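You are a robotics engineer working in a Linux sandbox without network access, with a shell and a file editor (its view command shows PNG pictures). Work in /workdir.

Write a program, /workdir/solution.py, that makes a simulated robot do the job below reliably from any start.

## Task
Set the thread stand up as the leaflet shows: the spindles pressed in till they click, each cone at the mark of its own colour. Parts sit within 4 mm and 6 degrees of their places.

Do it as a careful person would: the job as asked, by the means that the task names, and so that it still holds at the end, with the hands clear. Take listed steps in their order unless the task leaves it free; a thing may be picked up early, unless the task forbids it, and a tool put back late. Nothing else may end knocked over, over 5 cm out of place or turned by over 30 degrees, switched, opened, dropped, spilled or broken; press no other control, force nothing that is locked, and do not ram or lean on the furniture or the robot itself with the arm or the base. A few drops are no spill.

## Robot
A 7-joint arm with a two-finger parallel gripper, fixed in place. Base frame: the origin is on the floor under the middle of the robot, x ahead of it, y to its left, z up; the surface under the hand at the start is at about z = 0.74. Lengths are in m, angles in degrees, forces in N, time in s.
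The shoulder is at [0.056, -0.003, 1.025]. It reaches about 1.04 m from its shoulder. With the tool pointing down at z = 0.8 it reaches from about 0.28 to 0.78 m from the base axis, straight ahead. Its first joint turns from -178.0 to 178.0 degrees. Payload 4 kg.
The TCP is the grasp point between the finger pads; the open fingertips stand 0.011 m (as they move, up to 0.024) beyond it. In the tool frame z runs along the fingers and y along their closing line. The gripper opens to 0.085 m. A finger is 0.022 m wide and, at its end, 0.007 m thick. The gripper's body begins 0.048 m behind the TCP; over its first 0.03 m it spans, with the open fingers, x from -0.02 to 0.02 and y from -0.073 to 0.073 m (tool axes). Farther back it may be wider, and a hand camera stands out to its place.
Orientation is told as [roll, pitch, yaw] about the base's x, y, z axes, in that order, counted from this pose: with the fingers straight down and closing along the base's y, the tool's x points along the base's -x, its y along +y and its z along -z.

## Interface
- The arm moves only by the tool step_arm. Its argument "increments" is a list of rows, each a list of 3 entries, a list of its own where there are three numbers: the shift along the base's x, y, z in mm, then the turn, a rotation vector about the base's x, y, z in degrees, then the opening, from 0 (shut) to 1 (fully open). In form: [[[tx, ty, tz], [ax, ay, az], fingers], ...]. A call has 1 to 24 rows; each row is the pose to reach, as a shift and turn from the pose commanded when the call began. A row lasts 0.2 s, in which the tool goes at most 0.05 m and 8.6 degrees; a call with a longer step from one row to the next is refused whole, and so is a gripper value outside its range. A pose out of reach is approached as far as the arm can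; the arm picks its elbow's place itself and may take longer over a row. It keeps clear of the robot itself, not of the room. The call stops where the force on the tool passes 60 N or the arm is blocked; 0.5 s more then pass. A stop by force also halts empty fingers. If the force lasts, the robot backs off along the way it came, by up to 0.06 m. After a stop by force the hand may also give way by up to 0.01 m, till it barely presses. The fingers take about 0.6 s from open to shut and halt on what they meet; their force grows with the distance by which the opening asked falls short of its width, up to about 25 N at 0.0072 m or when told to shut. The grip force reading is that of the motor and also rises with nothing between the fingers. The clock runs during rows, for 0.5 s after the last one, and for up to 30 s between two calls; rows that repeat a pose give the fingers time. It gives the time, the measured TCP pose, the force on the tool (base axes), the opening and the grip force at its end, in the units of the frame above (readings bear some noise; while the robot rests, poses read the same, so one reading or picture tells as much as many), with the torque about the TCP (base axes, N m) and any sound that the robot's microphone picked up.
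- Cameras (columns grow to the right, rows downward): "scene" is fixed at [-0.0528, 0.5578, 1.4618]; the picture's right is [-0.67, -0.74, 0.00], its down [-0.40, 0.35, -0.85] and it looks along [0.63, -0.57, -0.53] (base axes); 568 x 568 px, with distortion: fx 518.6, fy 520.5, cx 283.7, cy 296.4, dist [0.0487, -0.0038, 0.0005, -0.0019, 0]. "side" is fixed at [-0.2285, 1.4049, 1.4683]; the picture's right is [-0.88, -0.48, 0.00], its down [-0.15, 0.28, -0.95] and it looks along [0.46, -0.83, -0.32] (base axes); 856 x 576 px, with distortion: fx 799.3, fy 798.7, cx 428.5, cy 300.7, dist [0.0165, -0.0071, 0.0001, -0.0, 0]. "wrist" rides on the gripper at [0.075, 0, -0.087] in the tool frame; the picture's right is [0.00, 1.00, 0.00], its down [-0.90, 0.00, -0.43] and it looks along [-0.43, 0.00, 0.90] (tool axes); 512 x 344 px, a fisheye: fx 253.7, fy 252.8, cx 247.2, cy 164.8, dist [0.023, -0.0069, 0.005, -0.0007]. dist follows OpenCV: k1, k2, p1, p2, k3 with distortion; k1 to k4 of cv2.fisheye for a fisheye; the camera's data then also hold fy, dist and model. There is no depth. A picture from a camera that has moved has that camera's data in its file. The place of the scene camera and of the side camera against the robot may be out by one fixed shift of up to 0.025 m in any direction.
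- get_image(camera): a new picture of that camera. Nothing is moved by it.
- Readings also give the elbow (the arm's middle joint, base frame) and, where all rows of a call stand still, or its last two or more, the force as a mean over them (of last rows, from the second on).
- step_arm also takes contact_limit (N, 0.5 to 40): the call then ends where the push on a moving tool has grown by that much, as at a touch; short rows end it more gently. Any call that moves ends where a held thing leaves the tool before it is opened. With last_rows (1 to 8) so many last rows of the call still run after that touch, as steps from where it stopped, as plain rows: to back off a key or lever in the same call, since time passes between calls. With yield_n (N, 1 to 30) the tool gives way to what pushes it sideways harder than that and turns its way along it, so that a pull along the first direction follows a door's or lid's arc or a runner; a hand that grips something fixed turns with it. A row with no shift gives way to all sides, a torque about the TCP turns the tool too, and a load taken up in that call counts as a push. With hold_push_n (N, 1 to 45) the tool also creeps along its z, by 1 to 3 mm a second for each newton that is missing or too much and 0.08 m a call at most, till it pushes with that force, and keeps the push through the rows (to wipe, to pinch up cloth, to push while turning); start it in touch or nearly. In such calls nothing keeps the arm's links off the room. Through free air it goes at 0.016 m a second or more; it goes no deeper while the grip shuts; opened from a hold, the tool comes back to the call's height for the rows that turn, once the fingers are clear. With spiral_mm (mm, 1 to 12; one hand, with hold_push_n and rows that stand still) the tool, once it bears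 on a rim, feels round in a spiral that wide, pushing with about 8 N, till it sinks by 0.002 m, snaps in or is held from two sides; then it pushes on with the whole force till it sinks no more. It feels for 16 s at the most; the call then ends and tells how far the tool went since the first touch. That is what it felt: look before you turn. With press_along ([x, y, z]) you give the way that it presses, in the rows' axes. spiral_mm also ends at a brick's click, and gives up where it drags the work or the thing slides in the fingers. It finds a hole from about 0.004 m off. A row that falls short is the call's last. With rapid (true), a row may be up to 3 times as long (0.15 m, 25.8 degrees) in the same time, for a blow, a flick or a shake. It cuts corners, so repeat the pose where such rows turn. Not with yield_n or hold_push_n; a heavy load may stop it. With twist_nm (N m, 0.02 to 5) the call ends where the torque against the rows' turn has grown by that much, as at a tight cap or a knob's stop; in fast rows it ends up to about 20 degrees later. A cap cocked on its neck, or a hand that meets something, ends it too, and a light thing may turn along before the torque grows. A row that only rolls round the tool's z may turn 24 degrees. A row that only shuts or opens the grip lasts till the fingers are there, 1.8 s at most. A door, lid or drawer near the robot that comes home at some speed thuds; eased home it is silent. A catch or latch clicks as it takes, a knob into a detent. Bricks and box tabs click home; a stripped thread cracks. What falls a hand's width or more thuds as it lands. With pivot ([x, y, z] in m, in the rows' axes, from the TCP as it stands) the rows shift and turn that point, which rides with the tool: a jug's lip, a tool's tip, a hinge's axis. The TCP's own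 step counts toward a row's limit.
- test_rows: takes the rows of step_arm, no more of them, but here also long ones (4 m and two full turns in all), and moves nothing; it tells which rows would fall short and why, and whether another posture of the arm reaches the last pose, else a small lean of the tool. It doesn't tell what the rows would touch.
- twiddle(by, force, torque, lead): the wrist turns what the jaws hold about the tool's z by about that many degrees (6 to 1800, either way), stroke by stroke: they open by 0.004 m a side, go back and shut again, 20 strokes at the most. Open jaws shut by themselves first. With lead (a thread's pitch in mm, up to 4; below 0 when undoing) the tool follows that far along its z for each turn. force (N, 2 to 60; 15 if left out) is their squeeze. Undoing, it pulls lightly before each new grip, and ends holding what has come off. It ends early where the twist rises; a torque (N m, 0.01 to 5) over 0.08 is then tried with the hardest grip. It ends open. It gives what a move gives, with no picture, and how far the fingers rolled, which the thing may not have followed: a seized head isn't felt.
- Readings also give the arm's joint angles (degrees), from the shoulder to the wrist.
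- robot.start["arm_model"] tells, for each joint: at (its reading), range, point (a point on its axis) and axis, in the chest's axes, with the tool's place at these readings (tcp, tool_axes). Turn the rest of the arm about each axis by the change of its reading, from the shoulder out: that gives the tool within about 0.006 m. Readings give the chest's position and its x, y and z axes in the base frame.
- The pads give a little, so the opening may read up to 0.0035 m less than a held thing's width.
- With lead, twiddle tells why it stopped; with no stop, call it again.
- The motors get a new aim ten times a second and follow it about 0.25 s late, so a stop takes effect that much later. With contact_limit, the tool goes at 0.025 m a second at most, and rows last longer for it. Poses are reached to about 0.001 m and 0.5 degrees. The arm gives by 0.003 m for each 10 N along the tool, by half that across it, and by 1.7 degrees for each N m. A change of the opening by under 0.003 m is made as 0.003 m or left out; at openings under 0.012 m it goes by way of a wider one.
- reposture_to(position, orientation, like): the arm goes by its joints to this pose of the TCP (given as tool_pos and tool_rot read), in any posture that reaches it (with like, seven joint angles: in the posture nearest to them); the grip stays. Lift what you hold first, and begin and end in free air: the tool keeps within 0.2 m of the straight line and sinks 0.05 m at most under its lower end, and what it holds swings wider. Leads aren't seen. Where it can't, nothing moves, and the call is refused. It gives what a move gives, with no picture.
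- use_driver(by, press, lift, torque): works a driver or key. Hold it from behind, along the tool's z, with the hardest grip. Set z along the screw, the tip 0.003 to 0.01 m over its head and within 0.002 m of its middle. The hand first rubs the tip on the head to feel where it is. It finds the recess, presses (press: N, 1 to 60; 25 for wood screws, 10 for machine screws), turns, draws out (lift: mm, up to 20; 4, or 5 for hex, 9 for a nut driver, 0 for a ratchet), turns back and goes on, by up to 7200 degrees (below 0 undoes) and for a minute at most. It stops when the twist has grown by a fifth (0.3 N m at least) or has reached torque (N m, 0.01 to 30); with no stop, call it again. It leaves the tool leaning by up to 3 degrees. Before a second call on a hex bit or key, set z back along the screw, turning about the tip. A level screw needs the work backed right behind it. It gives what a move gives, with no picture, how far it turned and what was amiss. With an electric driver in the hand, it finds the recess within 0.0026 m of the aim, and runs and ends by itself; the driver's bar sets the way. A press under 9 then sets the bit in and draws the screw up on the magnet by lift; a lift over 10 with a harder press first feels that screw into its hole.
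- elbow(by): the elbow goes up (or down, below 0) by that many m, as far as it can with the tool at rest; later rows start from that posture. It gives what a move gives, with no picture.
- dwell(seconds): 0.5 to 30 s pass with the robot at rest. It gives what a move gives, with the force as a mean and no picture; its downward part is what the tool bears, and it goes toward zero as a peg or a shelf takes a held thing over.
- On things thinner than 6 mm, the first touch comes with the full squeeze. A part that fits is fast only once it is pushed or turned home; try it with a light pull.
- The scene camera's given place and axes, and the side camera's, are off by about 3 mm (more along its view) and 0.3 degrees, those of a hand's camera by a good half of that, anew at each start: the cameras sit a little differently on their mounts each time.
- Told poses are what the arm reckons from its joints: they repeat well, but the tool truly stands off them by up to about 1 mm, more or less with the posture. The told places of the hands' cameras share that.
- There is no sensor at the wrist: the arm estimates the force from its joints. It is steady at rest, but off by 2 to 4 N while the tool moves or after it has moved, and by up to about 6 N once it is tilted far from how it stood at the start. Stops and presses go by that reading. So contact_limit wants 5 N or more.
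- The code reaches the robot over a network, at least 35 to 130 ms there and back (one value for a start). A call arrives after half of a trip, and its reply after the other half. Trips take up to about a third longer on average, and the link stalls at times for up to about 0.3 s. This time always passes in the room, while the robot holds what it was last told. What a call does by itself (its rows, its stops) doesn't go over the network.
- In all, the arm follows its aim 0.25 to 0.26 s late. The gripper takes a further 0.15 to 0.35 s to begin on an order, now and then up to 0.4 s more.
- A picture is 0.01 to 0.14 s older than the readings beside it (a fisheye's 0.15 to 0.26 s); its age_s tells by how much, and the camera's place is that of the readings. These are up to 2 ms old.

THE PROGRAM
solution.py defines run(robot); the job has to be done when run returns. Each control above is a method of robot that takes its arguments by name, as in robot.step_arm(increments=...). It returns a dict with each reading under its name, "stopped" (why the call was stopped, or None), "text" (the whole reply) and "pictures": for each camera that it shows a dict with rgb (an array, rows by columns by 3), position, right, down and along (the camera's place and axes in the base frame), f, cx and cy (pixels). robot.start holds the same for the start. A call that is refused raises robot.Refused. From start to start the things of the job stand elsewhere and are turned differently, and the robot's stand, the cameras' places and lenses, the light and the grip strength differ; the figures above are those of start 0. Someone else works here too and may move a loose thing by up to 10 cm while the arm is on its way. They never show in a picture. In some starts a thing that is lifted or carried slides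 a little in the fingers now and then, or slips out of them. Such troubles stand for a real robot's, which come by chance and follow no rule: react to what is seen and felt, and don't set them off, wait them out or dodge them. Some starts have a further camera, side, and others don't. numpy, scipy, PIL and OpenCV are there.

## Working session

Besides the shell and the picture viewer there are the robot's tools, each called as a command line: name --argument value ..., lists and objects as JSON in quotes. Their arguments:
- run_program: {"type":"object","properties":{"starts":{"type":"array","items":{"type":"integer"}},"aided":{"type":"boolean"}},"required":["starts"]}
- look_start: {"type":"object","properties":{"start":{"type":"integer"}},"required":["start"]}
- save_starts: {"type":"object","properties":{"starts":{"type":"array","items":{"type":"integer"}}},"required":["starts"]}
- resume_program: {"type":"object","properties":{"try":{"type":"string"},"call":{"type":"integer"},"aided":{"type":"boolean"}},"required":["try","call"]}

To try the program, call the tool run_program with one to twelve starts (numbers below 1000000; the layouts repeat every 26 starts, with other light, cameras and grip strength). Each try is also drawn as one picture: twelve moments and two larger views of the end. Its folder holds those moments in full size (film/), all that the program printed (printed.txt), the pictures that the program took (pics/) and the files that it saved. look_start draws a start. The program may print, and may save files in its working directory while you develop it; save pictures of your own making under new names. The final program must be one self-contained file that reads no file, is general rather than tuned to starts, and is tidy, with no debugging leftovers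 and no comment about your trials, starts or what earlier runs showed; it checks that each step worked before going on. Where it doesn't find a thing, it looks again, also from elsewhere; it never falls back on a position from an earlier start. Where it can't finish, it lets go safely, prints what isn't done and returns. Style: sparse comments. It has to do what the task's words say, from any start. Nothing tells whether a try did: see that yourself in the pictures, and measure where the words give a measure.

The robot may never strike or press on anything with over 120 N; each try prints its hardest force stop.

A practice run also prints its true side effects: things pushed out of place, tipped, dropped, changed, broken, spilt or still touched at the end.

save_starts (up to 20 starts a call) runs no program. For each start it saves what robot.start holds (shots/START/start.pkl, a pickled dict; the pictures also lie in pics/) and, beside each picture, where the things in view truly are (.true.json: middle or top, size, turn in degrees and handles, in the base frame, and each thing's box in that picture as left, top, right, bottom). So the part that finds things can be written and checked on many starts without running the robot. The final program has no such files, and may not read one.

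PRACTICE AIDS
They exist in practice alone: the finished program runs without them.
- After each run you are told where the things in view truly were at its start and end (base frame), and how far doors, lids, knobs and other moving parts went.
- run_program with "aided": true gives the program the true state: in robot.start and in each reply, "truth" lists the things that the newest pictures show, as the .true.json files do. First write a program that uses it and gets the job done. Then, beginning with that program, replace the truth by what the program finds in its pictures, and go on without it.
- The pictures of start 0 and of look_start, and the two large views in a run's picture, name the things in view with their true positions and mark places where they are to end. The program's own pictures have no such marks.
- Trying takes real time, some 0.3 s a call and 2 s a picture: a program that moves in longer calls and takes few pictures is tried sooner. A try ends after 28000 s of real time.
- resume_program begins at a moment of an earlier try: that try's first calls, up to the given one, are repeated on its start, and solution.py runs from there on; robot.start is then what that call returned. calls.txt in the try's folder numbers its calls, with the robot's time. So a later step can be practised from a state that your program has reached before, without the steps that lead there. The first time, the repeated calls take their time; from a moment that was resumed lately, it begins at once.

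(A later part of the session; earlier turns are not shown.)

```bash
cd /workdir && cat src/10_geometry.py src/20_view.py src/30_shapes.py
```

```text
"""Sets up the thread stand: spindles, felt pads, cone holders, cones, mast and thread guide."""
import collections
import contextlib
import copy
import functools
import itertools

import cv2
import numpy as np
from scipy.spatial.transform import Rotation

TABLE = 0.74
EX, EY, UP = np.eye(3)
TOOL_DOWN = np.diag([-1.0, 1.0, -1.0])


def unit(v):
    v = np.asarray(v, float)
    return v / (np.linalg.norm(v, axis=-1, keepdims=True) + 1e-12)


def norm(v):
    return float(np.linalg.norm(v))


def turn(rotvec):
    return Rotation.from_rotvec(rotvec).as_matrix()


def rotvec(R):
    return Rotation.from_matrix(R).as_rotvec()


def rot_z(degrees):
    c, s = np.cos(np.radians(degrees)), np.sin(np.radians(degrees))
    return np.array([[c, -s, 0], [s, c, 0], [0, 0, 1]])


def rot_y(degrees):
    c, s = np.cos(np.radians(degrees)), np.sin(np.radians(degrees))
    return np.array([[c, 0, s], [0, 1, 0], [-s, 0, c]])


def heading(v):
    return float(np.degrees(np.arctan2(v[1], v[0])))


def angle(a, b):
    return float(np.degrees(np.arccos(np.clip(unit(a) @ unit(b), -1, 1))))


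def wrap(degrees, period=360):
    return (degrees + period / 2) % period - period / 2


def align(a, b):
    """The shortest rotation that takes direction a to direction b."""
    return turn(unit(np.cross(a, b)) * np.radians(angle(a, b)))


def tool_rotation(yaw, lean):
    """Fingers lean from straight down toward yaw; for lean > 0 the camera is below them."""
    return rot_z(yaw) @ rot_y(-lean) @ TOOL_DOWN


class Pose:
    def __init__(self, p, R=np.eye(3)):
        self.p, self.R = np.array(p, float), np.array(R, float)

    def __matmul__(self, other):
        if isinstance(other, Pose):
            return Pose(self.p + self.R @ other.p, self.R @ other.R)
        return np.asarray(other, float) @ self.R.T + self.p

    def inverse(self):
        return Pose(-self.R.T @ self.p, self.R.T)

    def shifted(self, by):
        return Pose(self.p + by, self.R)

    def at_height(self, z):
        return Pose([self.p[0], self.p[1], z], self.R)

    def levelled(self):
        return Pose(self.p, rot_z(self.yaw))

    @property
    def axis(self):
        return self.R[:, 2]

    @property
    def yaw(self):
        return heading(self.R[:, 0])

    @property
    def tilt(self):
        return angle(self.axis, UP)


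def fingertip(gap):
    """How far the fingertips stand beyond the TCP at this opening."""
    return float(np.interp(gap, [0.02, 0.04, 0.06, 0.085], [0.024, 0.0222, 0.0187, 0.011]))


def finger_boxes(gap):
    """Convex pieces of both fingers as corner points in the tool frame."""
    y, z = gap / 2, fingertip(gap)
    pieces = [(0.011, [(y, z), (y + 0.007, z), (y + 0.008, z - 0.038), (y, z - 0.038)]),
              (0.008, [(y + 0.007, z - 0.017), (y + 0.014, z - 0.021), (y + 0.017, z - 0.04), (y + 0.007, z - 0.04)]),
              (0.0135, [(y + 0.002, z - 0.038), (y + 0.016, z - 0.038), (y + 0.033, z - 0.051), (y + 0.03, z - 0.061),
                        (y + 0.002, z - 0.05)]),
              (0.0195, [(y + 0.001, z - 0.042), (y + 0.013, z - 0.04), (0.021, -0.079), (0.006, -0.079)]),
              (0.0135, [(y + 0.021, z - 0.05), (y + 0.033, z - 0.052), (0.071, -0.085), (0.04, -0.09)])]
    return [np.array([(sx * x, side * a, b) for a, b in section for sx in (-1, 1)])
            for x, section in pieces for side in (-1, 1)]


def filled(corners):
    """Points along all lines between the corners."""
    share = np.linspace(0, 1, 7)[:, None, None, None]
    return (share * corners[:, None] + (1 - share) * corners[None]).reshape(-1, 3)


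def thinned(points, spacing):
    return points[np.unique(np.round(points / spacing), axis=0, return_index=True)[1]]


def ramp(x, low, high):
    return np.clip((x - low) / (high - low), 0, 1)


def sample(image, uv):
    uv = uv.astype(np.float32)
    return cv2.remap(image, uv[..., 0], uv[..., 1], cv2.INTER_LINEAR, borderMode=cv2.BORDER_CONSTANT)


class Lens:
    """What is learnt about the hand camera: its true seat on the hand and its colour cast."""

    def __init__(self):
        self.mount = np.zeros(6)
        self.balance = np.ones(3, np.float32)

    def whiten(self, views):
        """Takes the palest pixels, those of the base and the leaflet, to be white."""
        pixels = np.vstack([view.shot["rgb"].reshape(-1, 3) for view in views])
        pixels = pixels[pixels.max(1) < 250]
        white = pixels[pixels[:, 2] >= np.percentile(pixels[:, 2], 96)].mean(0)
        self.balance = (white.mean() / white).astype(np.float32)
        for view in views:
            view.refresh()


class View:
    """A picture of the hand camera with its geometry and its colour maps."""

    def __init__(self, shot, lens, tool, gap):
        self.shot, self.lens, self.tool, self.gap = shot, lens, tool, gap
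        u, _, vt = np.linalg.svd(np.array([shot["right"], shot["down"], shot["along"]], float).T)
        self.told = Pose(shot["position"], u @ vt)
        self.focal = np.array([shot["f"], shot.get("fy", shot["f"])])
        self.centre = np.array([shot["cx"], shot["cy"]])
        self.k = np.array(shot["dist"], float)
        self.refresh()

    def place(self):
        self.eye = self.told @ Pose(self.lens.mount[:3], turn(self.lens.mount[3:]))

    def refresh(self):
        self.place()
        self.rgb = cv2.GaussianBlur(self.shot["rgb"].astype(np.float32) * self.lens.balance / 255, (0, 0), 0.6)
        self.free = self.unmasked()
        self.level = float(np.percentile(self.rgb.max(2)[self.free > 0], 60))
        self.hsv = cv2.cvtColor(self.rgb, cv2.COLOR_RGB2HSV)
        self.maps = {}

    def stretch(self, t):
        k, t2 = self.k, t * t
        return 1 + t2 * (k[0] + t2 * (k[1] + t2 * (k[2] + t2 * k[3])))

    def project(self, points):
        q = (points - self.eye.p) @ self.eye.R
        r = np.hypot(q[..., 0], q[..., 1]) + 1e-12
        t = np.minimum(np.arctan2(r, q[..., 2]), 1.5)
        return q[..., :2] * (t * self.stretch(t) / r)[..., None] * self.focal + self.centre

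    def ray(self, uv):
        m = (np.asarray(uv, float) - self.centre) / self.focal
        t = d = np.linalg.norm(m, axis=-1) + 1e-12
        for _ in range(6):
            t = d / self.stretch(t)
        return np.concatenate([m * (np.sin(t) / d)[..., None], np.cos(t)[..., None]], -1) @ self.eye.R.T

    def hit(self, uv, z):
        ray = self.ray(uv)
        return self.eye.p + ray * ((z - self.eye.p[2]) / np.minimum(ray[..., 2], -1e-3))[..., None]

    def pixel_size(self, point):
        return norm(point - self.eye.p) / self.focal[0]

    def sees(self, points):
        return sample(self.free, self.project(np.atleast_2d(points))[None])[0] > 0.99

    def unmasked(self):
        """1 where the picture shows the room rather than the hand or the lens's rim."""
        h, w = self.shot["rgb"].shape[:2]
        mask = np.zeros((h, w), np.uint8)
        cv2.circle(mask, tuple(int(c) for c in self.centre), int(1.08 * self.focal[0]), 1, -1)
        palm = np.array(list(itertools.product((-0.02, 0.02), (-0.045, 0.045), (-0.064, -0.075))))
        return self.blanked(mask, [self.tool @ filled(corners) for corners in finger_boxes(self.gap) + [palm]], 3)

    def blanked(self, mask, bodies, rim):
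        for points in bodies:
            cv2.fillConvexPoly(mask, cv2.convexHull(np.round(self.project(points)).astype(np.int32)), 0)
        return cv2.erode(mask, np.ones((rim, rim), np.uint8)).astype(np.float32)

    def beside(self, things):
        """A copy of this view that shows nothing where these things are."""
        bodies = [points[self.sees(points)] for points in (pose @ shape.skin for shape, pose in things)]
        view = copy.copy(self)
        view.free, view.maps = self.free * self.blanked(np.ones(self.free.shape, np.uint8), filter(len, bodies), 9), {}
        return view

    def paint(self, name):
        """How surely each pixel has this colour, from 0 to 1."""
        if name not in self.maps:
            hue, sat, val = self.hsv[..., 0], self.hsv[..., 1], self.hsv[..., 2] / self.level
            if name == "black":
                sure = ramp(val, 0.55, 0.38) * ramp(sat * val, 0.17, 0.12)
            elif name == "vivid":
                sure = ramp(sat, 0.25, 0.4)
            elif name in ("metal", "bright"):
                sure = ramp(sat * val, 0.31, 0.22) * ramp(val, 0.25, 0.4)
            elif name == "white":
                sure = ramp(val, 0.55, 0.7) * ramp(sat, 0.28, 0.18)
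            else:
                middle, spread, pale = HUES[name]
                sure = ramp(np.abs(wrap(hue - middle)), spread + 2.5, spread - 2.5) * ramp(sat, pale - 0.08, pale + 0.08)
                sure *= ramp(val, 0.1, 0.16)
            self.maps[name] = (sure * self.free).astype(np.float32)
        return self.maps[name]

    def grain(self):
        """Strength and direction of the picture's edges, as the two parts of the doubled angle."""
        if "grain" not in self.maps:
            gx, gy = (cv2.Sobel(self.rgb, -1, *d) / 4 for d in ((1, 0), (0, 1)))
            terms = [cv2.GaussianBlur(t.sum(2), (0, 0), 0.8) for t in (gx * gx - gy * gy, 2 * gx * gy, gx * gx + gy * gy)]
            faint = 0.08 * (self.rgb.mean(2) + 0.2 * self.level)
            self.maps["grain"] = np.dstack(terms[:2]) * (self.free / (terms[2] + faint ** 2))[..., None]
        return self.maps["grain"]

    def blobs(self, name, z, least, most):
        """Places at height z of the patches of one colour whose area lies between least and most."""
        mask = cv2.morphologyEx((self.paint(name) > 0.5).astype(np.uint8), cv2.MORPH_OPEN, np.ones((2, 2), np.uint8))
        _, _, stats, middles = cv2.connectedComponentsWithStats(mask)
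        places = self.hit(middles[1:] - 0.5, z)
        areas = stats[1:, cv2.CC_STAT_AREA] * (np.linalg.norm(places - self.eye.p, axis=1) / self.focal[0]) ** 2
        return [p for p, a in zip(places, areas) if least < a < most and on_table(p)]


HUES = {"teal": (185, 25, 0.25), "pink": (332, 17, 0.27), "red": (359, 13, 0.25), "yellow": (52, 13.5, 0.45),
        "brass": (45, 11, 0.55)}


def on_table(p):
    return (0.25 < p[..., 0]) & (np.hypot(p[..., 0], p[..., 1]) < 1.0)


class Solid:
    """A box with rounded corners, a cylinder or a frustum that stands along z."""

    def __init__(self, paint, z, radius=0.0, half=(0.0, 0.0), at=(0.0, 0.0), hollow=False, rims=(True, True)):
        self.paint, self.z, self.hollow, self.rims = paint, z, hollow, rims
        self.radius = np.broadcast_to(radius, 2).astype(float)
        self.half, self.at = np.array(half, float), np.array(at, float)

    def distance(self, points):
        low, high = self.z
        z = points[..., 2]
        q = np.abs(points[..., :2] - self.at) - self.half
        side = np.linalg.norm(np.maximum(q, 0), axis=-1) + np.minimum(q.max(-1), 0) - np.interp(z, self.z, self.radius)
        end = np.maximum(low - z, z - high) - (0.001 if self.hollow else 0)
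        return np.hypot(np.maximum(side, 0), np.maximum(end, 0)) + np.minimum(np.maximum(side, end), 0)

    def ring(self, end):
        r = self.radius[end]
        arc = np.linspace(0, 90, 1 if r == 0 else 7) if self.half.any() else np.arange(0, 90, 7.5)
        corners = [self.half * sign + r * rot_z(90 * k + a)[:2, 0]
                   for k, sign in enumerate(((1, 1), (-1, 1), (-1, -1), (1, -1))) for a in arc]
        return np.column_stack([corners + self.at, np.full(len(corners), self.z[end])])

    def edges(self):
        """Rows of point, stretch of edge, the normals of the two faces that meet there, and whether it is sharp."""
        rings = self.ring(0), self.ring(1)
        walls = unit(np.cross(np.roll(rings[0], -1, 0) - rings[0], rings[1] - rings[0])) * (-1 if self.hollow else 1)
        lines = [(a, b, wall, cap, True) for ring, cap, shown in zip(rings, (-UP, UP), self.rims) if shown
                 for a, b, wall in zip(ring, np.roll(ring, -1, 0), walls)]
        if self.z[1] - self.z[0] > 0.004 and not self.hollow:
            lines += [(a, b, one, other, one @ other < 0.5) for a, b, one, other in zip(*rings, walls, np.roll(walls, 1, 0))]
        rows = []
        for a, b, one, other, sharp in lines:
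            n = int(np.clip(norm(b - a) / 0.003 + 0.37, 1, 40))
            rows += [np.r_[a + (b - a) * (i + 0.5) / n, (b - a) / n, one, other, sharp] for i in range(n)]
        return np.array(rows)


def patch(paint, z, radius=0.0, half=(0.0, 0.0), at=(0.0, 0.0)):
    """A mark or a blind hole on an upper face."""
    return Solid(paint, (z - 1e-4, z), radius, half, at, rims=(False, True))


class Shape:
    def __init__(self, *solids, squash=1.0):
        self.scale = np.array([1, squash, 1])
        self.solids = [solid for solid in solids if solid.z[1] - solid.z[0] > 0.001]
        edges = [solid.edges() for solid in solids]
        self.paints = np.repeat([solid.paint for solid in solids], [len(e) for e in edges])
        self.edges = np.vstack(edges)
        self.edges[:, :6] *= np.tile(self.scale, 2)
        self.height = max(solid.z[1] for solid in solids)
        self.middle = np.array([0, 0, self.height / 2])
        self.size = np.linalg.norm(self.edges[:, :3] - self.middle, axis=1).max()
        self.skin = thinned(self.edges[:, :3], 0.008)

    def distance(self, points):
        points = points / self.scale
        d = np.min([s.distance(points) for s in self.solids if not s.hollow], axis=0)
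        return np.max([d] + [-s.distance(points) for s in self.solids if s.hollow], axis=0)

    def hides(self, points, eye):
        """Whether this shape stands between the points and the eye, all in its own frame."""
        ways = unit(eye - points)
        nearest = ((self.middle - points) * ways).sum(1)
        near = np.linalg.norm(points + ways * nearest[:, None] - self.middle, axis=1) < self.size
        steps = np.maximum(nearest[near] - self.size, 0)[:, None] + np.geomspace(0.001, min(2 * self.size, 0.2), 24)
        near[near] = (self.distance(points[near, None] + ways[near, None] * steps[..., None]) < -0.0003).any(1)
        return near


COLOURS = ("yellow", "pink", "teal")
SLOTS = (-0.1, 0.0, 0.1)
PLATE, MARK_X, SOCKET_X, SOCKET_TOP, EYE_X = 0.02, -0.039, 0.06, 0.047, -0.058
UPPER, LOWER = dict(rims=(False, True)), dict(rims=(True, False))

BASE = Shape(Solid("white", (0, PLATE), 0.02, (0.0449, 0.1298), (0.014, 0), **UPPER),
             Solid("any", (PLATE, SOCKET_TOP), half=(0.0137, 0.0137), at=(SOCKET_X, 0), **UPPER),
             patch("dark", SOCKET_TOP, half=(0.0064, 0.0064), at=(SOCKET_X, 0)),
             *[patch("dark", PLATE, 0.00455, at=(0, y)) for y in SLOTS],
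             *[patch("vivid", PLATE, half=(0.008, 0.022), at=(MARK_X, y)) for y in SLOTS])
SPINDLE = Shape(Solid("brass", (0, 0.004), (0.003, 0.0044), **LOWER), Solid("brass", (0.004, 0.014), 0.0044, **UPPER),
                Solid("metal", (0.014, 0.0926), 0.0044, **UPPER), Solid("any", (0.0926, 0.094), (0.0044, 0.0033), **UPPER))
PAD, PINCHED_PAD = (Shape(Solid("red", (0, 0.006), 0.025), Solid("red", (0, 0.006), 0.0052, hollow=True), squash=squash)
                    for squash in (1.0, 0.95))
HOLDER = Shape(Solid("black", (0, 0.045), (0.0157, 0.0119)), patch("dark", 0.045, 0.0049))
MAST = Shape(Solid("metal", (0, 0.25), half=(0.00585, 0.00585)))
# the sides of a lying rod mirror the table, so only its upper face or the glint along it shows well
LYING = {"mast": [Shape(Solid("metal", (0, 0.25), half=(0.0002, 0.00585), at=(-0.0056, 0)))],
         "spindle": [SPINDLE, Shape(Solid("brass", (0, 0.004), (0.003, 0.004), **LOWER), Solid("brass", (0.004, 0.014), 0.004, **UPPER),
                                    Solid("bright", (0.014, 0.094), 0.0017, at=(-0.0015, 0), **UPPER))]}
# seen from the fingers, the mast's foot is lighter than the hole under it and its top end darker than what lies beyond
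HELD_MAST = Shape(Solid("bright", (0, 0.002), half=(0.00585, 0.00585), **LOWER),
                  Solid("metal", (0.002, 0.248), half=(0.00585, 0.00585), rims=(False, False)),
                  Solid("dark", (0.248, 0.25), half=(0.00585, 0.00585), **UPPER))
LEAFLET = Shape(Solid("white", (0, 0.305), half=(0.001, 0.21)))
RACKS = {"spindle": Shape(Solid("any", (0, 0.02), half=(0.017, 0.03))), "mast": Shape(Solid("any", (0, 0.035), half=(0.018, 0.018)))}


def cone_shape(colour):
    return Shape(Solid("any", (0, 0.009), 0.0205, **LOWER), Solid(colour, (0.009, 0.0142), (0.021, 0.0271), **LOWER),
                 Solid(colour, (0.0142, 0.0942), (0.0271, 0.0185)), Solid(colour, (0.0942, 0.096), (0.0185, 0.013), **UPPER),
                 Solid("any", (0.096, 0.108), (0.013, 0.0119), **UPPER), patch("dark", 0.108, 0.0088))


def guide_shape(colours):
    return Shape(Solid("black", (0, 0.0235), half=(0.0117, 0.0117)),
                 Solid("black", (0, 0.0072), half=(0.014, 0.005), at=(-0.0255, 0)),
                 Solid("black", (0, 0.0072), half=(0.0044, 0.105), at=(-0.0437, 0)),
                 *[Solid(colour, (0, 0.0062), radius, at=(EYE_X, y), hollow=hollow)
                   for colour, y in zip(colours, SLOTS) for radius, hollow in ((0.0108, False), (0.0048, True))])
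```

```bash
cd /workdir && cat src/40_fitting.py src/50_finding.py; cat dev/debug.py dev/x_drop.py dev/t48.py
```

```text
def outline(shape, pose, view, screens=()):
    """Visible edge points of a shape: places, pixels, outward picture normals, lengths in pixels and paints."""
    eye = pose.inverse() @ view.eye.p
    points, run, one, other, sharp = np.split(shape.edges, [3, 6, 9, 12], axis=1)
    facing = ((eye - points) * one).sum(1) > 0, ((eye - points) * other).sum(1) > 0
    rim = facing[0] != facing[1]
    i = np.flatnonzero(rim | (facing[0] & (sharp[:, 0] > 0)))
    i = i[view.sees(pose @ points[i])] if len(i) else i
    i = i[~shape.hides(points[i], eye)]
    for screen, place in screens:
        i = i[~screen.hides((place.inverse() @ pose) @ points[i], place.inverse() @ view.eye.p)]
    places = pose @ points[i]
    uv = view.project(places)
    along = view.project(pose @ (points[i] + run[i] / 10)) - uv
    across = unit(along)[:, ::-1] * (1, -1)
    outward = view.project(pose @ (points[i] + 1e-4 * (one[i] + other[i]))) - uv
    across *= np.where((across * outward).sum(1) < 0, -1, 1)[:, None]
    flat = np.isin(shape.paints[i], ("dark", "vivid"))
    return places, uv, across, 10 * np.linalg.norm(along, axis=1), np.where(rim[i] | flat, shape.paints[i], "crease")


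def find_edges(view, uv, across, paints, reach, keep=4):
    """The strongest colour steps along each normal that suit the paint: offsets in pixels and strengths."""
    steps = np.arange(-reach - 3, reach + 3.1, 0.5)
    lines = uv[:, None] + steps[:, None] * across[:, None]
    along = across[:, None, ::-1] * (1, -1)
    before, middle, after = (sample(view.rgb, lines + a * along) for a in (-1.2, 0, 1.2))
    colour = (before + middle + after) / 3
    grey = colour.mean(-1) + 0.2 * view.level
    for paint in set(paints) & set(COLOURS):
        i = paints == paint
        own = unit(np.tensordot(sample(view.paint(paint), lines[i]), colour[i], 2))
        colour[i] = 1.5 * colour[i] - 1.1 * (colour[i] @ own)[..., None] * own
    step = np.linalg.norm(colour[:, 7:-3] - colour[:, 3:-7], axis=-1)
    peak = (step[:, 1:-1] >= step[:, :-2]) & (step[:, 1:-1] > step[:, 2:])
    at = steps[6:-6] + 0.25 * (step[:, 2:] - step[:, :-2]) / np.maximum(2 * step[:, 1:-1] - step[:, 2:] - step[:, :-2], 1e-6)
    contrast = (step[:, 1:-1] / grey[:, 6:-6]) ** 2
    skew = (np.linalg.norm(after - before, axis=-1)[:, 6:-6] / grey[:, 6:-6]) ** 2
    strength = peak * contrast / (contrast + 3 * skew + 0.08 ** 2) * (sample(view.free, lines)[:, 6:-6] > 0.99)
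    deep, inner, outer = np.s_[:, :-12], np.s_[:, 2:-10], np.s_[:, 10:-2]
    for paint in set(paints) - {"any", "crease"}:
        i = paints == paint
        if paint in ("dark", "black"):
            strength[i] *= ramp(grey[i][outer] / grey[i][inner], 1.0, 1.15)
        if paint == "bright":
            strength[i] *= ramp(grey[i][inner] / grey[i][outer], 1.0, 1.15)
        if paint != "dark":
            sure = sample(view.paint(paint), lines[i])
            lead = np.maximum(sure[deep], sure[inner]) - {"black": 0.3, "metal": 0, "bright": 0}.get(paint, 0.9) * sure[outer]
            strength[i] *= 0.05 + 0.95 * np.clip(1.5 * lead, 0, 1)
    order = np.argsort(-strength * np.exp(-0.5 * (steps[6:-6] / reach) ** 2), axis=1)[:, :keep]
    return np.take_along_axis(at, order, 1), np.take_along_axis(strength, order, 1)


def best_shift(slope, at, strength, weight, prior, blur):
    """The change of the unknowns, in standard deviations, that lays most of the outline on edges."""
    def match(u, width):
        miss = at - (u @ slope.T)[..., None]
        return miss, strength * np.exp(-0.5 * (miss / width) ** 2)

    def merit(u, width):
        return np.log1p(match(u, width)[1].max(-1) / 0.1) @ weight - 0.5 * ((u + prior) ** 2).sum(1)

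    u = np.zeros((1, len(prior)))
    if blur > 2:
        tries = np.vstack([u, np.random.default_rng(0).normal(size=(300, len(prior)))])
        u = np.vstack([u, tries[np.argsort(-merit(tries, blur))[:12]]])
    for width in np.geomspace(blur, 1, 9):
        miss, like = match(u, width)
        share = like / (like.sum(-1, keepdims=True) + 0.1) * weight[:, None] / width ** 2
        stiffness = (share.sum(-1)[:, None] * slope.T) @ slope + np.eye(len(prior))
        u = u + np.linalg.solve(stiffness, ((share * miss).sum(-1) @ slope - u - prior)[..., None])[..., 0]
    u = u[np.argmax(merit(u, 1))]
    return u, match(u, 1.3)[1].max(-1)


class Fit:
    """The pose of a shape that best suits the edges in some views, and the share of its outline that they bear out."""

    def __init__(self, shape, guess, views, shift, tilt, axes=np.eye(3), pivot=None, screens=(), lens=None, rounds=3):
        self.pose, self.support, self.lengths, self.by_view = guess, 0.0, np.zeros(len(views)), np.zeros(len(views))
        pivot = guess @ shape.middle if pivot is None else pivot
        spread = np.r_[np.broadcast_to(shift, 3), np.radians(np.broadcast_to(tilt, 3))]
        if lens:
            spread, mount = np.r_[spread, [0.003] * 3, [0.005] * 3], lens.mount.copy()
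        u = np.zeros(len(spread))
        for number in range(rounds):
            rows = [self.measure(shape, view, screens, spread, axes, pivot + axes @ (u * spread)[:3], number) for view in views]
            if not any(rows):
                return
            slope, at, strength, length, across = (np.concatenate(column) for column in zip(*filter(None, rows)))
            blur = np.clip(np.median(np.linalg.norm(slope, axis=1)) / 3, 2.01, 5) if number == 0 else 2
            change, agree = best_shift(slope, at, strength, length / 10, u, blur)
            u += change
            R = turn(axes @ (u * spread)[3:6])
            self.pose = Pose(pivot + axes @ (u * spread)[:3] + R @ (guess.p - pivot), R @ guess.R)
            if lens:
                lens.mount = mount + (u * spread)[6:]
                for view in views:
                    view.place()
        owner = np.repeat(range(len(views)), [len(row[0]) if row else 0 for row in rows])
        self.lengths = np.bincount(owner, length, len(views))
        for i, total in enumerate(self.lengths + 10):
            mine = length * (owner == i)
            share = agree @ mine / total
            self.by_view[i] = max(0, share - norm((agree - share) * mine @ across) / total)
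        self.support = float(self.by_view @ self.lengths / self.lengths.sum())

    @property
    def proof(self):
        """Support that a single picture cannot give by chance."""
        return (self.support + sorted([0, 0, *self.by_view])[-2]) / 2

    def measure(self, shape, view, screens, spread, axes, pivot, number):
        places, uv, across, length, paints = outline(shape, self.pose, view, screens)
        if len(places) < 3:
            return None
        pull = np.stack([((view.project(places + 1e-4 * e) - uv) * across).sum(1) for e in np.eye(3)], 1) / 1e-4
        slope = np.hstack([pull @ axes, np.cross(places - pivot, pull) @ axes,
                           -pull @ view.eye.R, -np.cross(places - view.eye.p, pull) @ view.eye.R])[:, :len(spread)] * spread
        reach = np.clip(2.5 * np.linalg.norm(slope, axis=1).max(), 4, 40 if number == 0 else 8 if number == 1 else 4)
        at, strength = find_edges(view, uv, across, paints, round(reach))
        noise = np.hypot(0.5, 0.00025 * np.linalg.norm(pull, axis=1))[:, None]
        return slope / noise, at / noise, strength, np.minimum(length, 8) * np.where(paints == "crease", 0.3, 1), across


class Part:
    """A part of the kit, with its pose where that is known and the place where it was last."""

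    def __init__(self, kind, shape, colour=None):
        self.kind, self.shape, self.colour = kind, shape, colour
        self.pose = self.hint = None
        self.tries, self.shunned = 0, []

    @property
    def name(self):
        return f"{self.colour} {self.kind}" if self.colour else self.kind

    @property
    def middle(self):
        return self.pose @ self.shape.middle

    @property
    def round(self):
        return self.kind not in ("mast", "guide")

    @property
    def rod(self):
        return self.kind in LYING


def resting(shape, middle, tilt, toward, level=TABLE + 0.003):
    """A shape with its top tipped toward a heading, lying on the level under the given place."""
    R = rot_z(toward) @ rot_y(tilt)
    p = middle - R @ shape.middle
    return Pose([p[0], p[1], level - (shape.skin @ R.T)[:, 2].min()], R)


def refit(part, guess, views, shift, tilt, screens=()):
    """Fits a part near a guess; what is nearly upright is taken to stand, and a fallen mast to lie on a face."""
    own = 0.01 if part.round else 4
    if part.rod and guess.tilt > 45:
        guess = Pose(guess.p, rot_z(heading(guess.axis)) @ rot_y(guess.tilt))
        fits = [Fit(shape, guess, views, shift, (tilt, tilt, own / 8), guess.R, screens=screens, rounds=4) for shape in LYING[part.kind]]
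        return max(fits, key=lambda fit: fit.proof)
    fit = Fit(part.shape, guess, views, shift, (tilt, tilt, own), guess.R, screens=screens)
    if fit.support and fit.pose.tilt < 4 and part.kind != "pad":
        R = align(fit.pose.axis, UP) @ fit.pose.R
        upright = Pose(fit.pose @ part.shape.middle - R @ part.shape.middle, R)
        again = Fit(part.shape, upright, views, 0.0015, (0.5, 0.5, own), upright.R, screens=screens, rounds=2)
        return again if again.support > fit.support - 0.03 else fit
    return fit


def distinct(places, apart):
    kept = []
    for p in places:
        if all(norm((p - q)[:2]) > apart for q in kept):
            kept.append(p)
    return kept


def rows_of_three(views, z, least, most):
    """Guesses at a thing with three coloured spots in a row: the middle spot's place and the row's heading."""
    guesses = []
    for view in views:
        spots = [(colour, p) for colour in COLOURS for p in view.blobs(colour, z, least, most)]
        for (one, a), (other, b) in itertools.permutations(spots, 2):
            if one != other and abs(norm(a - b) - 0.1) < 0.012:
                third = any(norm(2 * b - a - p) < 0.02 for _, p in spots)
                guesses.append((not third, Pose(b, rot_z(heading(b - a) - 90))))
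                guesses.append((True, Pose(a, rot_z(heading(b - a) - 90))))
    kept = []
    for _, pose in sorted(guesses, key=lambda guess: guess[0]):
        if all(norm(pose.p - other.p) > 0.015 or abs(wrap(pose.yaw - other.yaw)) > 15 for other in kept):
            kept.append(pose)
    return kept[:16]


def find_base(views, screens=()):
    best = None
    for row in rows_of_three(views, TABLE + PLATE, 2.5e-4, 1.2e-3):
        guess = Pose(row @ [-MARK_X, 0, -PLATE], row.R)
        fit = Fit(BASE, guess, views, (0.005, 0.005, 0.002), (0.2, 0.2, 2), screens=screens)
        if fit.support > 0.4 and (best is None or fit.support > best.support):
            best = fit
    return best and best.pose.levelled().at_height(TABLE)


def find_leaflet(base, views):
    """The leaflet leans behind the stand; the hand has to keep clear of it."""
    fits = [Fit(LEAFLET, base @ Pose([x, y, 0.005], rot_y(30)), views, (0.015, 0.015, 0.002), (0.3, 2, 3))
            for x in (0.15, 0.18) for y in np.linspace(-0.08, 0.08, 5)]
    return max(fits, key=lambda fit: fit.support).pose


def mark_colours(base, views):
    spots = [base @ [[MARK_X, y + step, PLATE] for step in (-0.012, 0, 0.012)] for y in SLOTS]
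    seen = [{colour: sum(sample(v.paint(colour), v.project(points)[None]).sum() for v in views) for colour in COLOURS}
            for points in spots]
    return max(itertools.permutations(COLOURS), key=lambda order: sum(s[c] for s, c in zip(seen, order)))


def ridges(views, points, axis, radius):
    """How much it looks as if a metal rod ran through each point along the axis."""
    total = seen = 0
    for view in views:
        side = radius * unit(np.cross(axis, points - view.eye.p))
        left, right = view.project(points - side), view.project(points + side)
        x, y = np.moveaxis(unit(right - left), -1, 0)
        edge = np.minimum(*[(sample(view.grain(), uv) * np.dstack([x * x - y * y, 2 * x * y])).sum(-1) for uv in (left, right)])
        metal = sample(view.paint("metal"), (left + right) / 2)
        total, seen = total + metal * np.maximum(edge, -0.1), seen + sample(view.free, left) * sample(view.free, right)
    return (total / (seen + 1)).astype(np.float32)


def peaks(score, count):
    top = np.argwhere((score == cv2.dilate(score, np.ones((9, 9), np.uint8))) & (score > 0.03))
    return [tuple(i) for i in top[np.argsort(-score[tuple(top.T)])[:count]]]


GRID = 0.0025


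def table_grid(z):
    x, y = np.meshgrid(np.arange(0.3, 0.86, GRID), np.arange(-0.72, 0.56, GRID), indexing="ij")
    return np.dstack([x, y, np.full(x.shape, z)])


def standing_rods(shape, radius, views, count):
    heights = np.linspace(TABLE + 0.045, TABLE + shape.height - 0.005, 7)
    score = np.mean([ridges(views, table_grid(z), UP, radius) for z in heights], axis=0)
    grid = table_grid(TABLE + 0.006)
    return [Pose(grid[i]) for i in peaks(score, count)]


def lying_rods(shape, radius, views, count):
    grid, scores = table_grid(TABLE + 0.008), []
    reach = int(0.45 * shape.height / GRID)
    headings = np.arange(0, 180, 3)
    for toward in headings:
        way = rot_z(toward) @ EX
        if toward % 15 == 0:
            ridge = ridges(views, grid, rot_z(toward + 6) @ EX, radius)
        line = np.zeros((2 * reach + 1,) * 2, np.float32)
        cv2.line(line, *[tuple(int(round(reach * (1 + k * c))) for c in way[1::-1]) for k in (-1, 1)], 1)
        scores.append(cv2.filter2D(ridge, -1, line / line.sum()))
    best = np.argmax(scores, axis=0)
    return [(grid[i], headings[best[i]]) for i in peaks(np.max(scores, axis=0), count)]


def guesses(part, views, thorough):
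    """Poses worth trying for a part, with the doubt in their place and tilt: first as it usually stands, then fallen."""
    shape, around = part.shape, range(0, 360, 30)

    def spots(paint, z, least, most, apart):
        return distinct([p for view in views for p in view.blobs(paint, z, least, most)], apart)

    if part.kind == "guide":
        return [(Pose(row @ [-EYE_X, 0, -0.006], row.R), 0.008, 10 if thorough else 2)
                for z in ((0.03, 0.06, 0.12) if thorough else (0.01,)) for row in rows_of_three(views, TABLE + z, 8e-5, 7e-4)]
    if part.kind == "mast" and not thorough:
        return [(pose @ Pose([0, 0, 0], rot_z(yaw)), 0.003, 1) for pose in standing_rods(shape, 0.0065, views, 12) for yaw in (-30, 0, 30)]
    if part.kind == "mast":
        return [(resting(shape, middle, tilt, toward), (0.006, 0.004, 0.02), 4)
                for middle, toward in lying_rods(shape, 0.0065, views, 10) for tilt in (90, 82, 98)]
    if part.kind == "spindle" and not thorough:
        return [(pose, 0.003, 1) for pose in standing_rods(shape, 0.0044, views, 70)]
    if part.kind == "spindle":
        return [(resting(shape, tip + rot_z(a) @ [0.04, 0, 0], 90, a), 0.005, 6)
                for tip in spots("brass", TABLE + 0.008, 3e-5, 2.5e-4, 0.012) for a in range(0, 360, 20)]
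    if part.kind == "pad":
        seeds = spots("red", TABLE + 0.015, 3e-4, 4e-3, 0.015)
        if not thorough:
            return [(Pose(p), 0.006, 4) for p in seeds]
        return [(resting(shape, p, tilt, a), 0.008, 15) for p in seeds for tilt in (25, 60) for a in around[::2]]
    if part.kind == "holder":
        seeds = spots("black", TABLE + 0.022, 3e-4, 3e-3, 0.015)
        stances = [(95, a, 10) for a in around] if thorough else [(0, 0, 8), (180, 0, 8)]
        return [(resting(shape, p, tilt, a), 0.006, doubt) for p in seeds for tilt, a, doubt in stances]
    seeds = spots(part.colour, TABLE + (0.035 if thorough else 0.06), 9e-4, 9e-3, 0.025)
    stances = [(96, a, 10) for a in around] + [(45, a, 15) for a in around[::2]] if thorough else [(0, 0, 4)]
    return [(resting(shape, p, tilt, a), 0.011, doubt) for p in seeds for tilt, a, doubt in stances]


# ---- debug wrapper ----
import pickle, sys, time, traceback
_NAMES={'spool spindle':'spindle','felt pad':'pad','cone holder':'holder','guide mast':'mast','thread guide':'guide','pink thread cone':'pink cone','teal thread cone':'teal cone','yellow thread cone':'yellow cone'}
class _D: cap=1300; truth=[]; n=0; calls=0; job=None; clock=0; log=None; short=[]
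def _f(v,k=1000,d=1): return ','.join(f'{x*k:.{d}f}' for x in np.atleast_1d(v))
def _log(*a): print(*a,file=_D.log)
def _mid(part,pose): return pose@(np.array([-0.0285,0,0.012]) if part.kind=='guide' else part.shape.middle)
def _err(part,pose):
    if pose is None: return 'None'
    T=[t for t in _D.truth if _NAMES.get(t['name'])==part.name]; m=_mid(part,pose)
    s=f'at {_f(m)} tilt {pose.tilt:.1f}'+(f' yaw {pose.yaw:.1f}' if not part.round else '')+(f' head {heading(pose.axis):.0f}' if pose.tilt>10 else '')
    if not T: return s
    t=min(T,key=lambda t:norm(np.array(t['centre'])-m))
    return s+f" ERR {_f(m-t['centre'])} truetilt {t.get('tilt')}"+(f" trueyaw {t['yaw']+90}" if not part.round else '')
def _wrap(cls,name,after=None,before=None):
    old=getattr(cls,name)
    def new(self,*a,**k):
        if before: before(self,*a,**k)
        r=old(self,*a,**k)
        if after: after(self,r,*a,**k)
        return r
    setattr(cls,name,new)
class _Robot:
    def __init__(s,r): s.r=r; s.start=r.start; s.Refused=r.Refused
    def __getattr__(s,n):
        f=getattr(s.r,n)
        def call(**k):
            _D.calls+=1
            if _D.clock>_D.cap: raise KeyboardInterrupt
            try: L=f(**k)
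            except s.r.Refused as e: _log('      REFUSED',n,str(e)[:200]); raise
            if n=='get_image':
                T=L.get('truth') or []; _D.truth=[t for t in (T['things'] if isinstance(T,dict) else T) if 'centre' in t]
            else:
                _D.clock=L['clock']; o={a:b for a,b in k.items() if a not in('increments','position','orientation','like')}
                ex={a:b for a,b in L.items() if a in('heard','the tool went since the first touch') or 'out of reach' in a}
                _log(f"      #{_D.calls} t{L['clock']:.0f} {n[:4]} {_f(L['tool_pos'])} r {_f(L['tool_rot'],1,0)} F {_f(L['ft_force'],1,0)} gap {L['finger_gap']*1e3:.1f}",o or '',ex or '',(L['stopped'] or '')[:70],('dq '+_f(np.abs(np.array(L['joint angles'])-k['like']).max(),1,0)) if 'like' in k else '')
            return L
        return call
def _pp(p): return None if p is None else (p.p,p.R)
def _saw(arm,v):
    _D.n+=1; J=_D.job; B=J.bench; H=J.hand
    d=dict(v.shot); d.update(tool_pos=v.tool.p,tool_R=v.tool.R,gap=v.gap,truth=_D.truth,mount=arm.lens.mount.copy(),balance=arm.lens.balance,J=arm.joints,base=_pp(B.base),leaflet=_pp(B.leaflet),
        parts=[(p.kind,p.colour,_pp(p.pose)) for p in B.parts],mounted={tuple(s):B.parts.index(p) for s,p in B.mounted.items()},held=H.part and (B.parts.index(H.part),_pp(H.held),_pp(H.gripped),(H.gripped.inverse()@H.pivot)[2]))
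    pickle.dump(d,open(f'v{_D.n:03d}.pkl','wb')); _log(f'    pic v{_D.n:03d} #{_D.calls}')
_wrap(Arm,'look',_saw)
_wrap(Bench,'track',lambda s,f,part,*a:_log('  track',part.name,f'proof {f.proof:.2f} by',_f(f.by_view,1,2),'len',_f(f.lengths,1,0),_err(part,f.pose),'' if part.pose else 'LOST'))
_wrap(Bench,'track_base',lambda s,r,*a:_log('  base',r,_f(s.base.p),f'{s.base.yaw:.2f}',f'sup {_D.fit.support:.2f} len',_f(_D.fit.lengths,1,0)))
_wrap(Job,'thread',lambda s,r,t,b:_log(' thread',r,f'short {(s.arm.tool.p[2]-b)*1e3:.1f}'),lambda s,t,b:_log(' sink from base',_f(s.bench.base.p)))
_wrap(Fit,'__init__',lambda s,*a,**k:setattr(_D,'fit',s))
_wrap(Bench,'detect',lambda s,r,views,lost,fallen=True:fallen and [_log('  detect',p.name,_err(p,p.pose)) for p in lost])
_wrap(Hand,'see_load',lambda s,r,v:_log('  load',r,f'sup {_D.fit.support:.2f}','foot moved',_f(s.held.p-s.gripped.p),_err(s.part,v.tool@s.held),'foot',_f((v.tool@s.held).p)))
_wrap(Hand,'go',lambda s,r,goal,*a:r or _log('  go failed',_f(goal.p),f'room {s.room(goal)*1e3:.0f}'))
_wrap(Job,'calibrate',lambda s,r,v:_log('calib',len(v),_f(s.arm.lens.mount),'base',_f(s.bench.base.p),f'{s.bench.base.yaw:.2f} sup {_D.fit.support:.2f}',s.bench.leaflet and _f(s.bench.leaflet.p)))
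_wrap(Job,'plan_grasp',lambda s,g,part,*a:_log(' plan',part.name,'lean',g.lean,'h',g.height,_err(part,part.pose)))
_wrap(Job,'mount',lambda s,r,part,seat:_log(' done',seat,seat in s.bench.mounted,'clicked',s.arm.clicked),lambda s,part,seat:_log('== mount',part.name,tuple(seat),'try',part.tries,'t',_D.clock,'call',_D.calls))
_wrap(Job,'sink',lambda s,r,seat,h:_log(' sink',r,f'short {(s.arm.tool.p[2]-h)*1e3:.1f}'),lambda s,seat,h:_log(' sink from entry',_f(s.bench.entry(seat).p)))
for _n in ('park','search','inspect','let_go'): _wrap(Job,_n,None,lambda s,*a,_n=_n:(_log('==',_n,*[p.name for p in a],'call',_D.calls),_D.short.append(_n) if _n in('park','search') else 0))
_wrap(Hand,'press',None,lambda s,*a:(_log(' press'),_D.short.append('press')))
_wrap(Arm,'feel_down',None,lambda s,*a:_D.short.append('spiral'))
_wrap(Job,'__init__',lambda s,*a:setattr(_D,'job',s))
Setback.__init__=lambda s,m:(Exception.__init__(s,m),_log('!! SETBACK',m,'call',_D.calls))[0]
_run=run
def run(robot):
    _D.log=open('log.txt','w',buffering=1); t0=time.process_time()
    try: _run(_Robot(robot))
    except (Exception,KeyboardInterrupt): traceback.print_exc(file=_D.log); print(traceback.format_exc()[-600:])
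    print('t',_D.clock,'pics',_D.n,'cpu',round(time.process_time()-t0),dict(collections.Counter(_D.short)))

def _resumed(job,r):
    B=job.bench
    if job.arm.robot.start['clock']>5:
        for seat in SEATS:
            for p in B.suited(seat):
                if B.seated(p,seat): B.mounted[seat]=p; break
        B.racks=[r for r in B.racks if BASE.distance(B.base.inverse()@r[1].p)>0.01]
        _log('resumed with',[tuple(s) for s in B.mounted])
_wrap(Job,'get_bearings',_resumed)

_D.cap=2600; _leg=Hand.leg; _DROPS=['spindle','pad','holder','cone','mast','guide']; _skip={}
def _dleg(s,goal,joints):
    if s.part and s.part.kind in _DROPS and norm((goal.p-s.arm.aim.p)[:2])>0.08:
        rng=np.random.default_rng(int(abs(s.arm.tool.p.sum())*1e5)); k=s.part.kind
        _skip[k]=_skip.get(k,rng.integers(1,4) if k not in('mast','guide') else 1)-1
        if _skip[k]<=0:
            _DROPS.remove(k); q=s.arm.joints+rng.uniform(.1,.9)*(joints-s.arm.joints); _leg(s,tool_at(q),q)
            _log('!! TEST DROP',k,_f(s.arm.tool.p)); _D.short.append('testdrop'); s.arm.fingers(GRIPS[k].width+.004 if k!='pad' else .056); s.arm.fingers(0); s.look()
    return _leg(s,goal,joints)
Hand.leg=_dleg
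exec(open('/workdir/dev/lib.py').read())
import re
from multiprocessing import Pool
DN={'spool spindle':'spindle','felt pad':'pad','cone holder':'holder','guide mast':'mast','thread guide':'guide','pink thread cone':'pink cone','teal thread cone':'teal cone','yellow thread cone':'yellow cone'}
def one(run):
    L=open(f'/workdir/runs/{run}/log.txt').read().split('\n'); pics=[]; cal=[]
    for l in L:
        m=re.match(r' +pic v(\d+)',l)
        if m: pics.append(int(m[1]))
        if l.startswith('calib'): cal.append(len(pics))
        if len(cal)==2: break
    ref=rv(run,cal[1]+1); V=[rv(run,n,ref.lens) for n in range(1,cal[0]+2)]; B0=bench_of(ref); B=Bench(); B.unpack(B0.base,V); B.leaflet=B0.leaflet
    t0=time.time(); B.detect(V,list(B.parts)); B.note_racks(); s=f'{run} {time.time()-t0:.0f}s'; T=[t for v in V for t in v.truth]; worst=0
    for p in B.parts:
        if not p.pose: s+=f' MISSING {p.name}'; continue
        m=p.pose@(np.array([-0.0285,0,0.012]) if p.kind=='guide' else p.shape.middle); e=min(norm(m-t['centre']) for t in T if DN.get(t['name'])==p.name)*1e3; worst=max(worst,e)
        if e>6: s+=f' OFF {p.name} {e:.0f}'
    s+=f' worst {worst:.1f} |'; t0=time.time()
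    for seat in SEATS:
        P=[p for p in B.suited(seat) if p.pose]
        if not P: continue
        p=min(P,key=lambda p:norm(p.pose.p-B.base.p)); th=B.things(but=p)
        g=choose_grasp(p,0,th,lambda held: placement(p,held,B.home(seat),stroke(seat)+HOVER,th)[0]); tag=''
        if not g: g=choose_grasp(p,0,th,lambda held: parking(p,held,B.base,th)[0]); tag='P'
        s+=f" {p.kind[0]}{'L' if p.pose.tilt>20 else ''}{g.lean if g else 'X'}{tag}"+('' if not g or g.height==GRIPS[p.kind].heights[0] else f'h{g.height}')
        p.pose=B.home(seat); B.mounted[seat]=p
    return s+f' {time.time()-t0:.0f}s'
if __name__=='__main__':
    runs=sorted(os.path.basename(r) for pat in sys.argv[1:] for r in glob.glob('/workdir/runs/'+pat))
    with Pool(2) as P:
        for s in P.imap(one,runs): print(s,flush=True)
```

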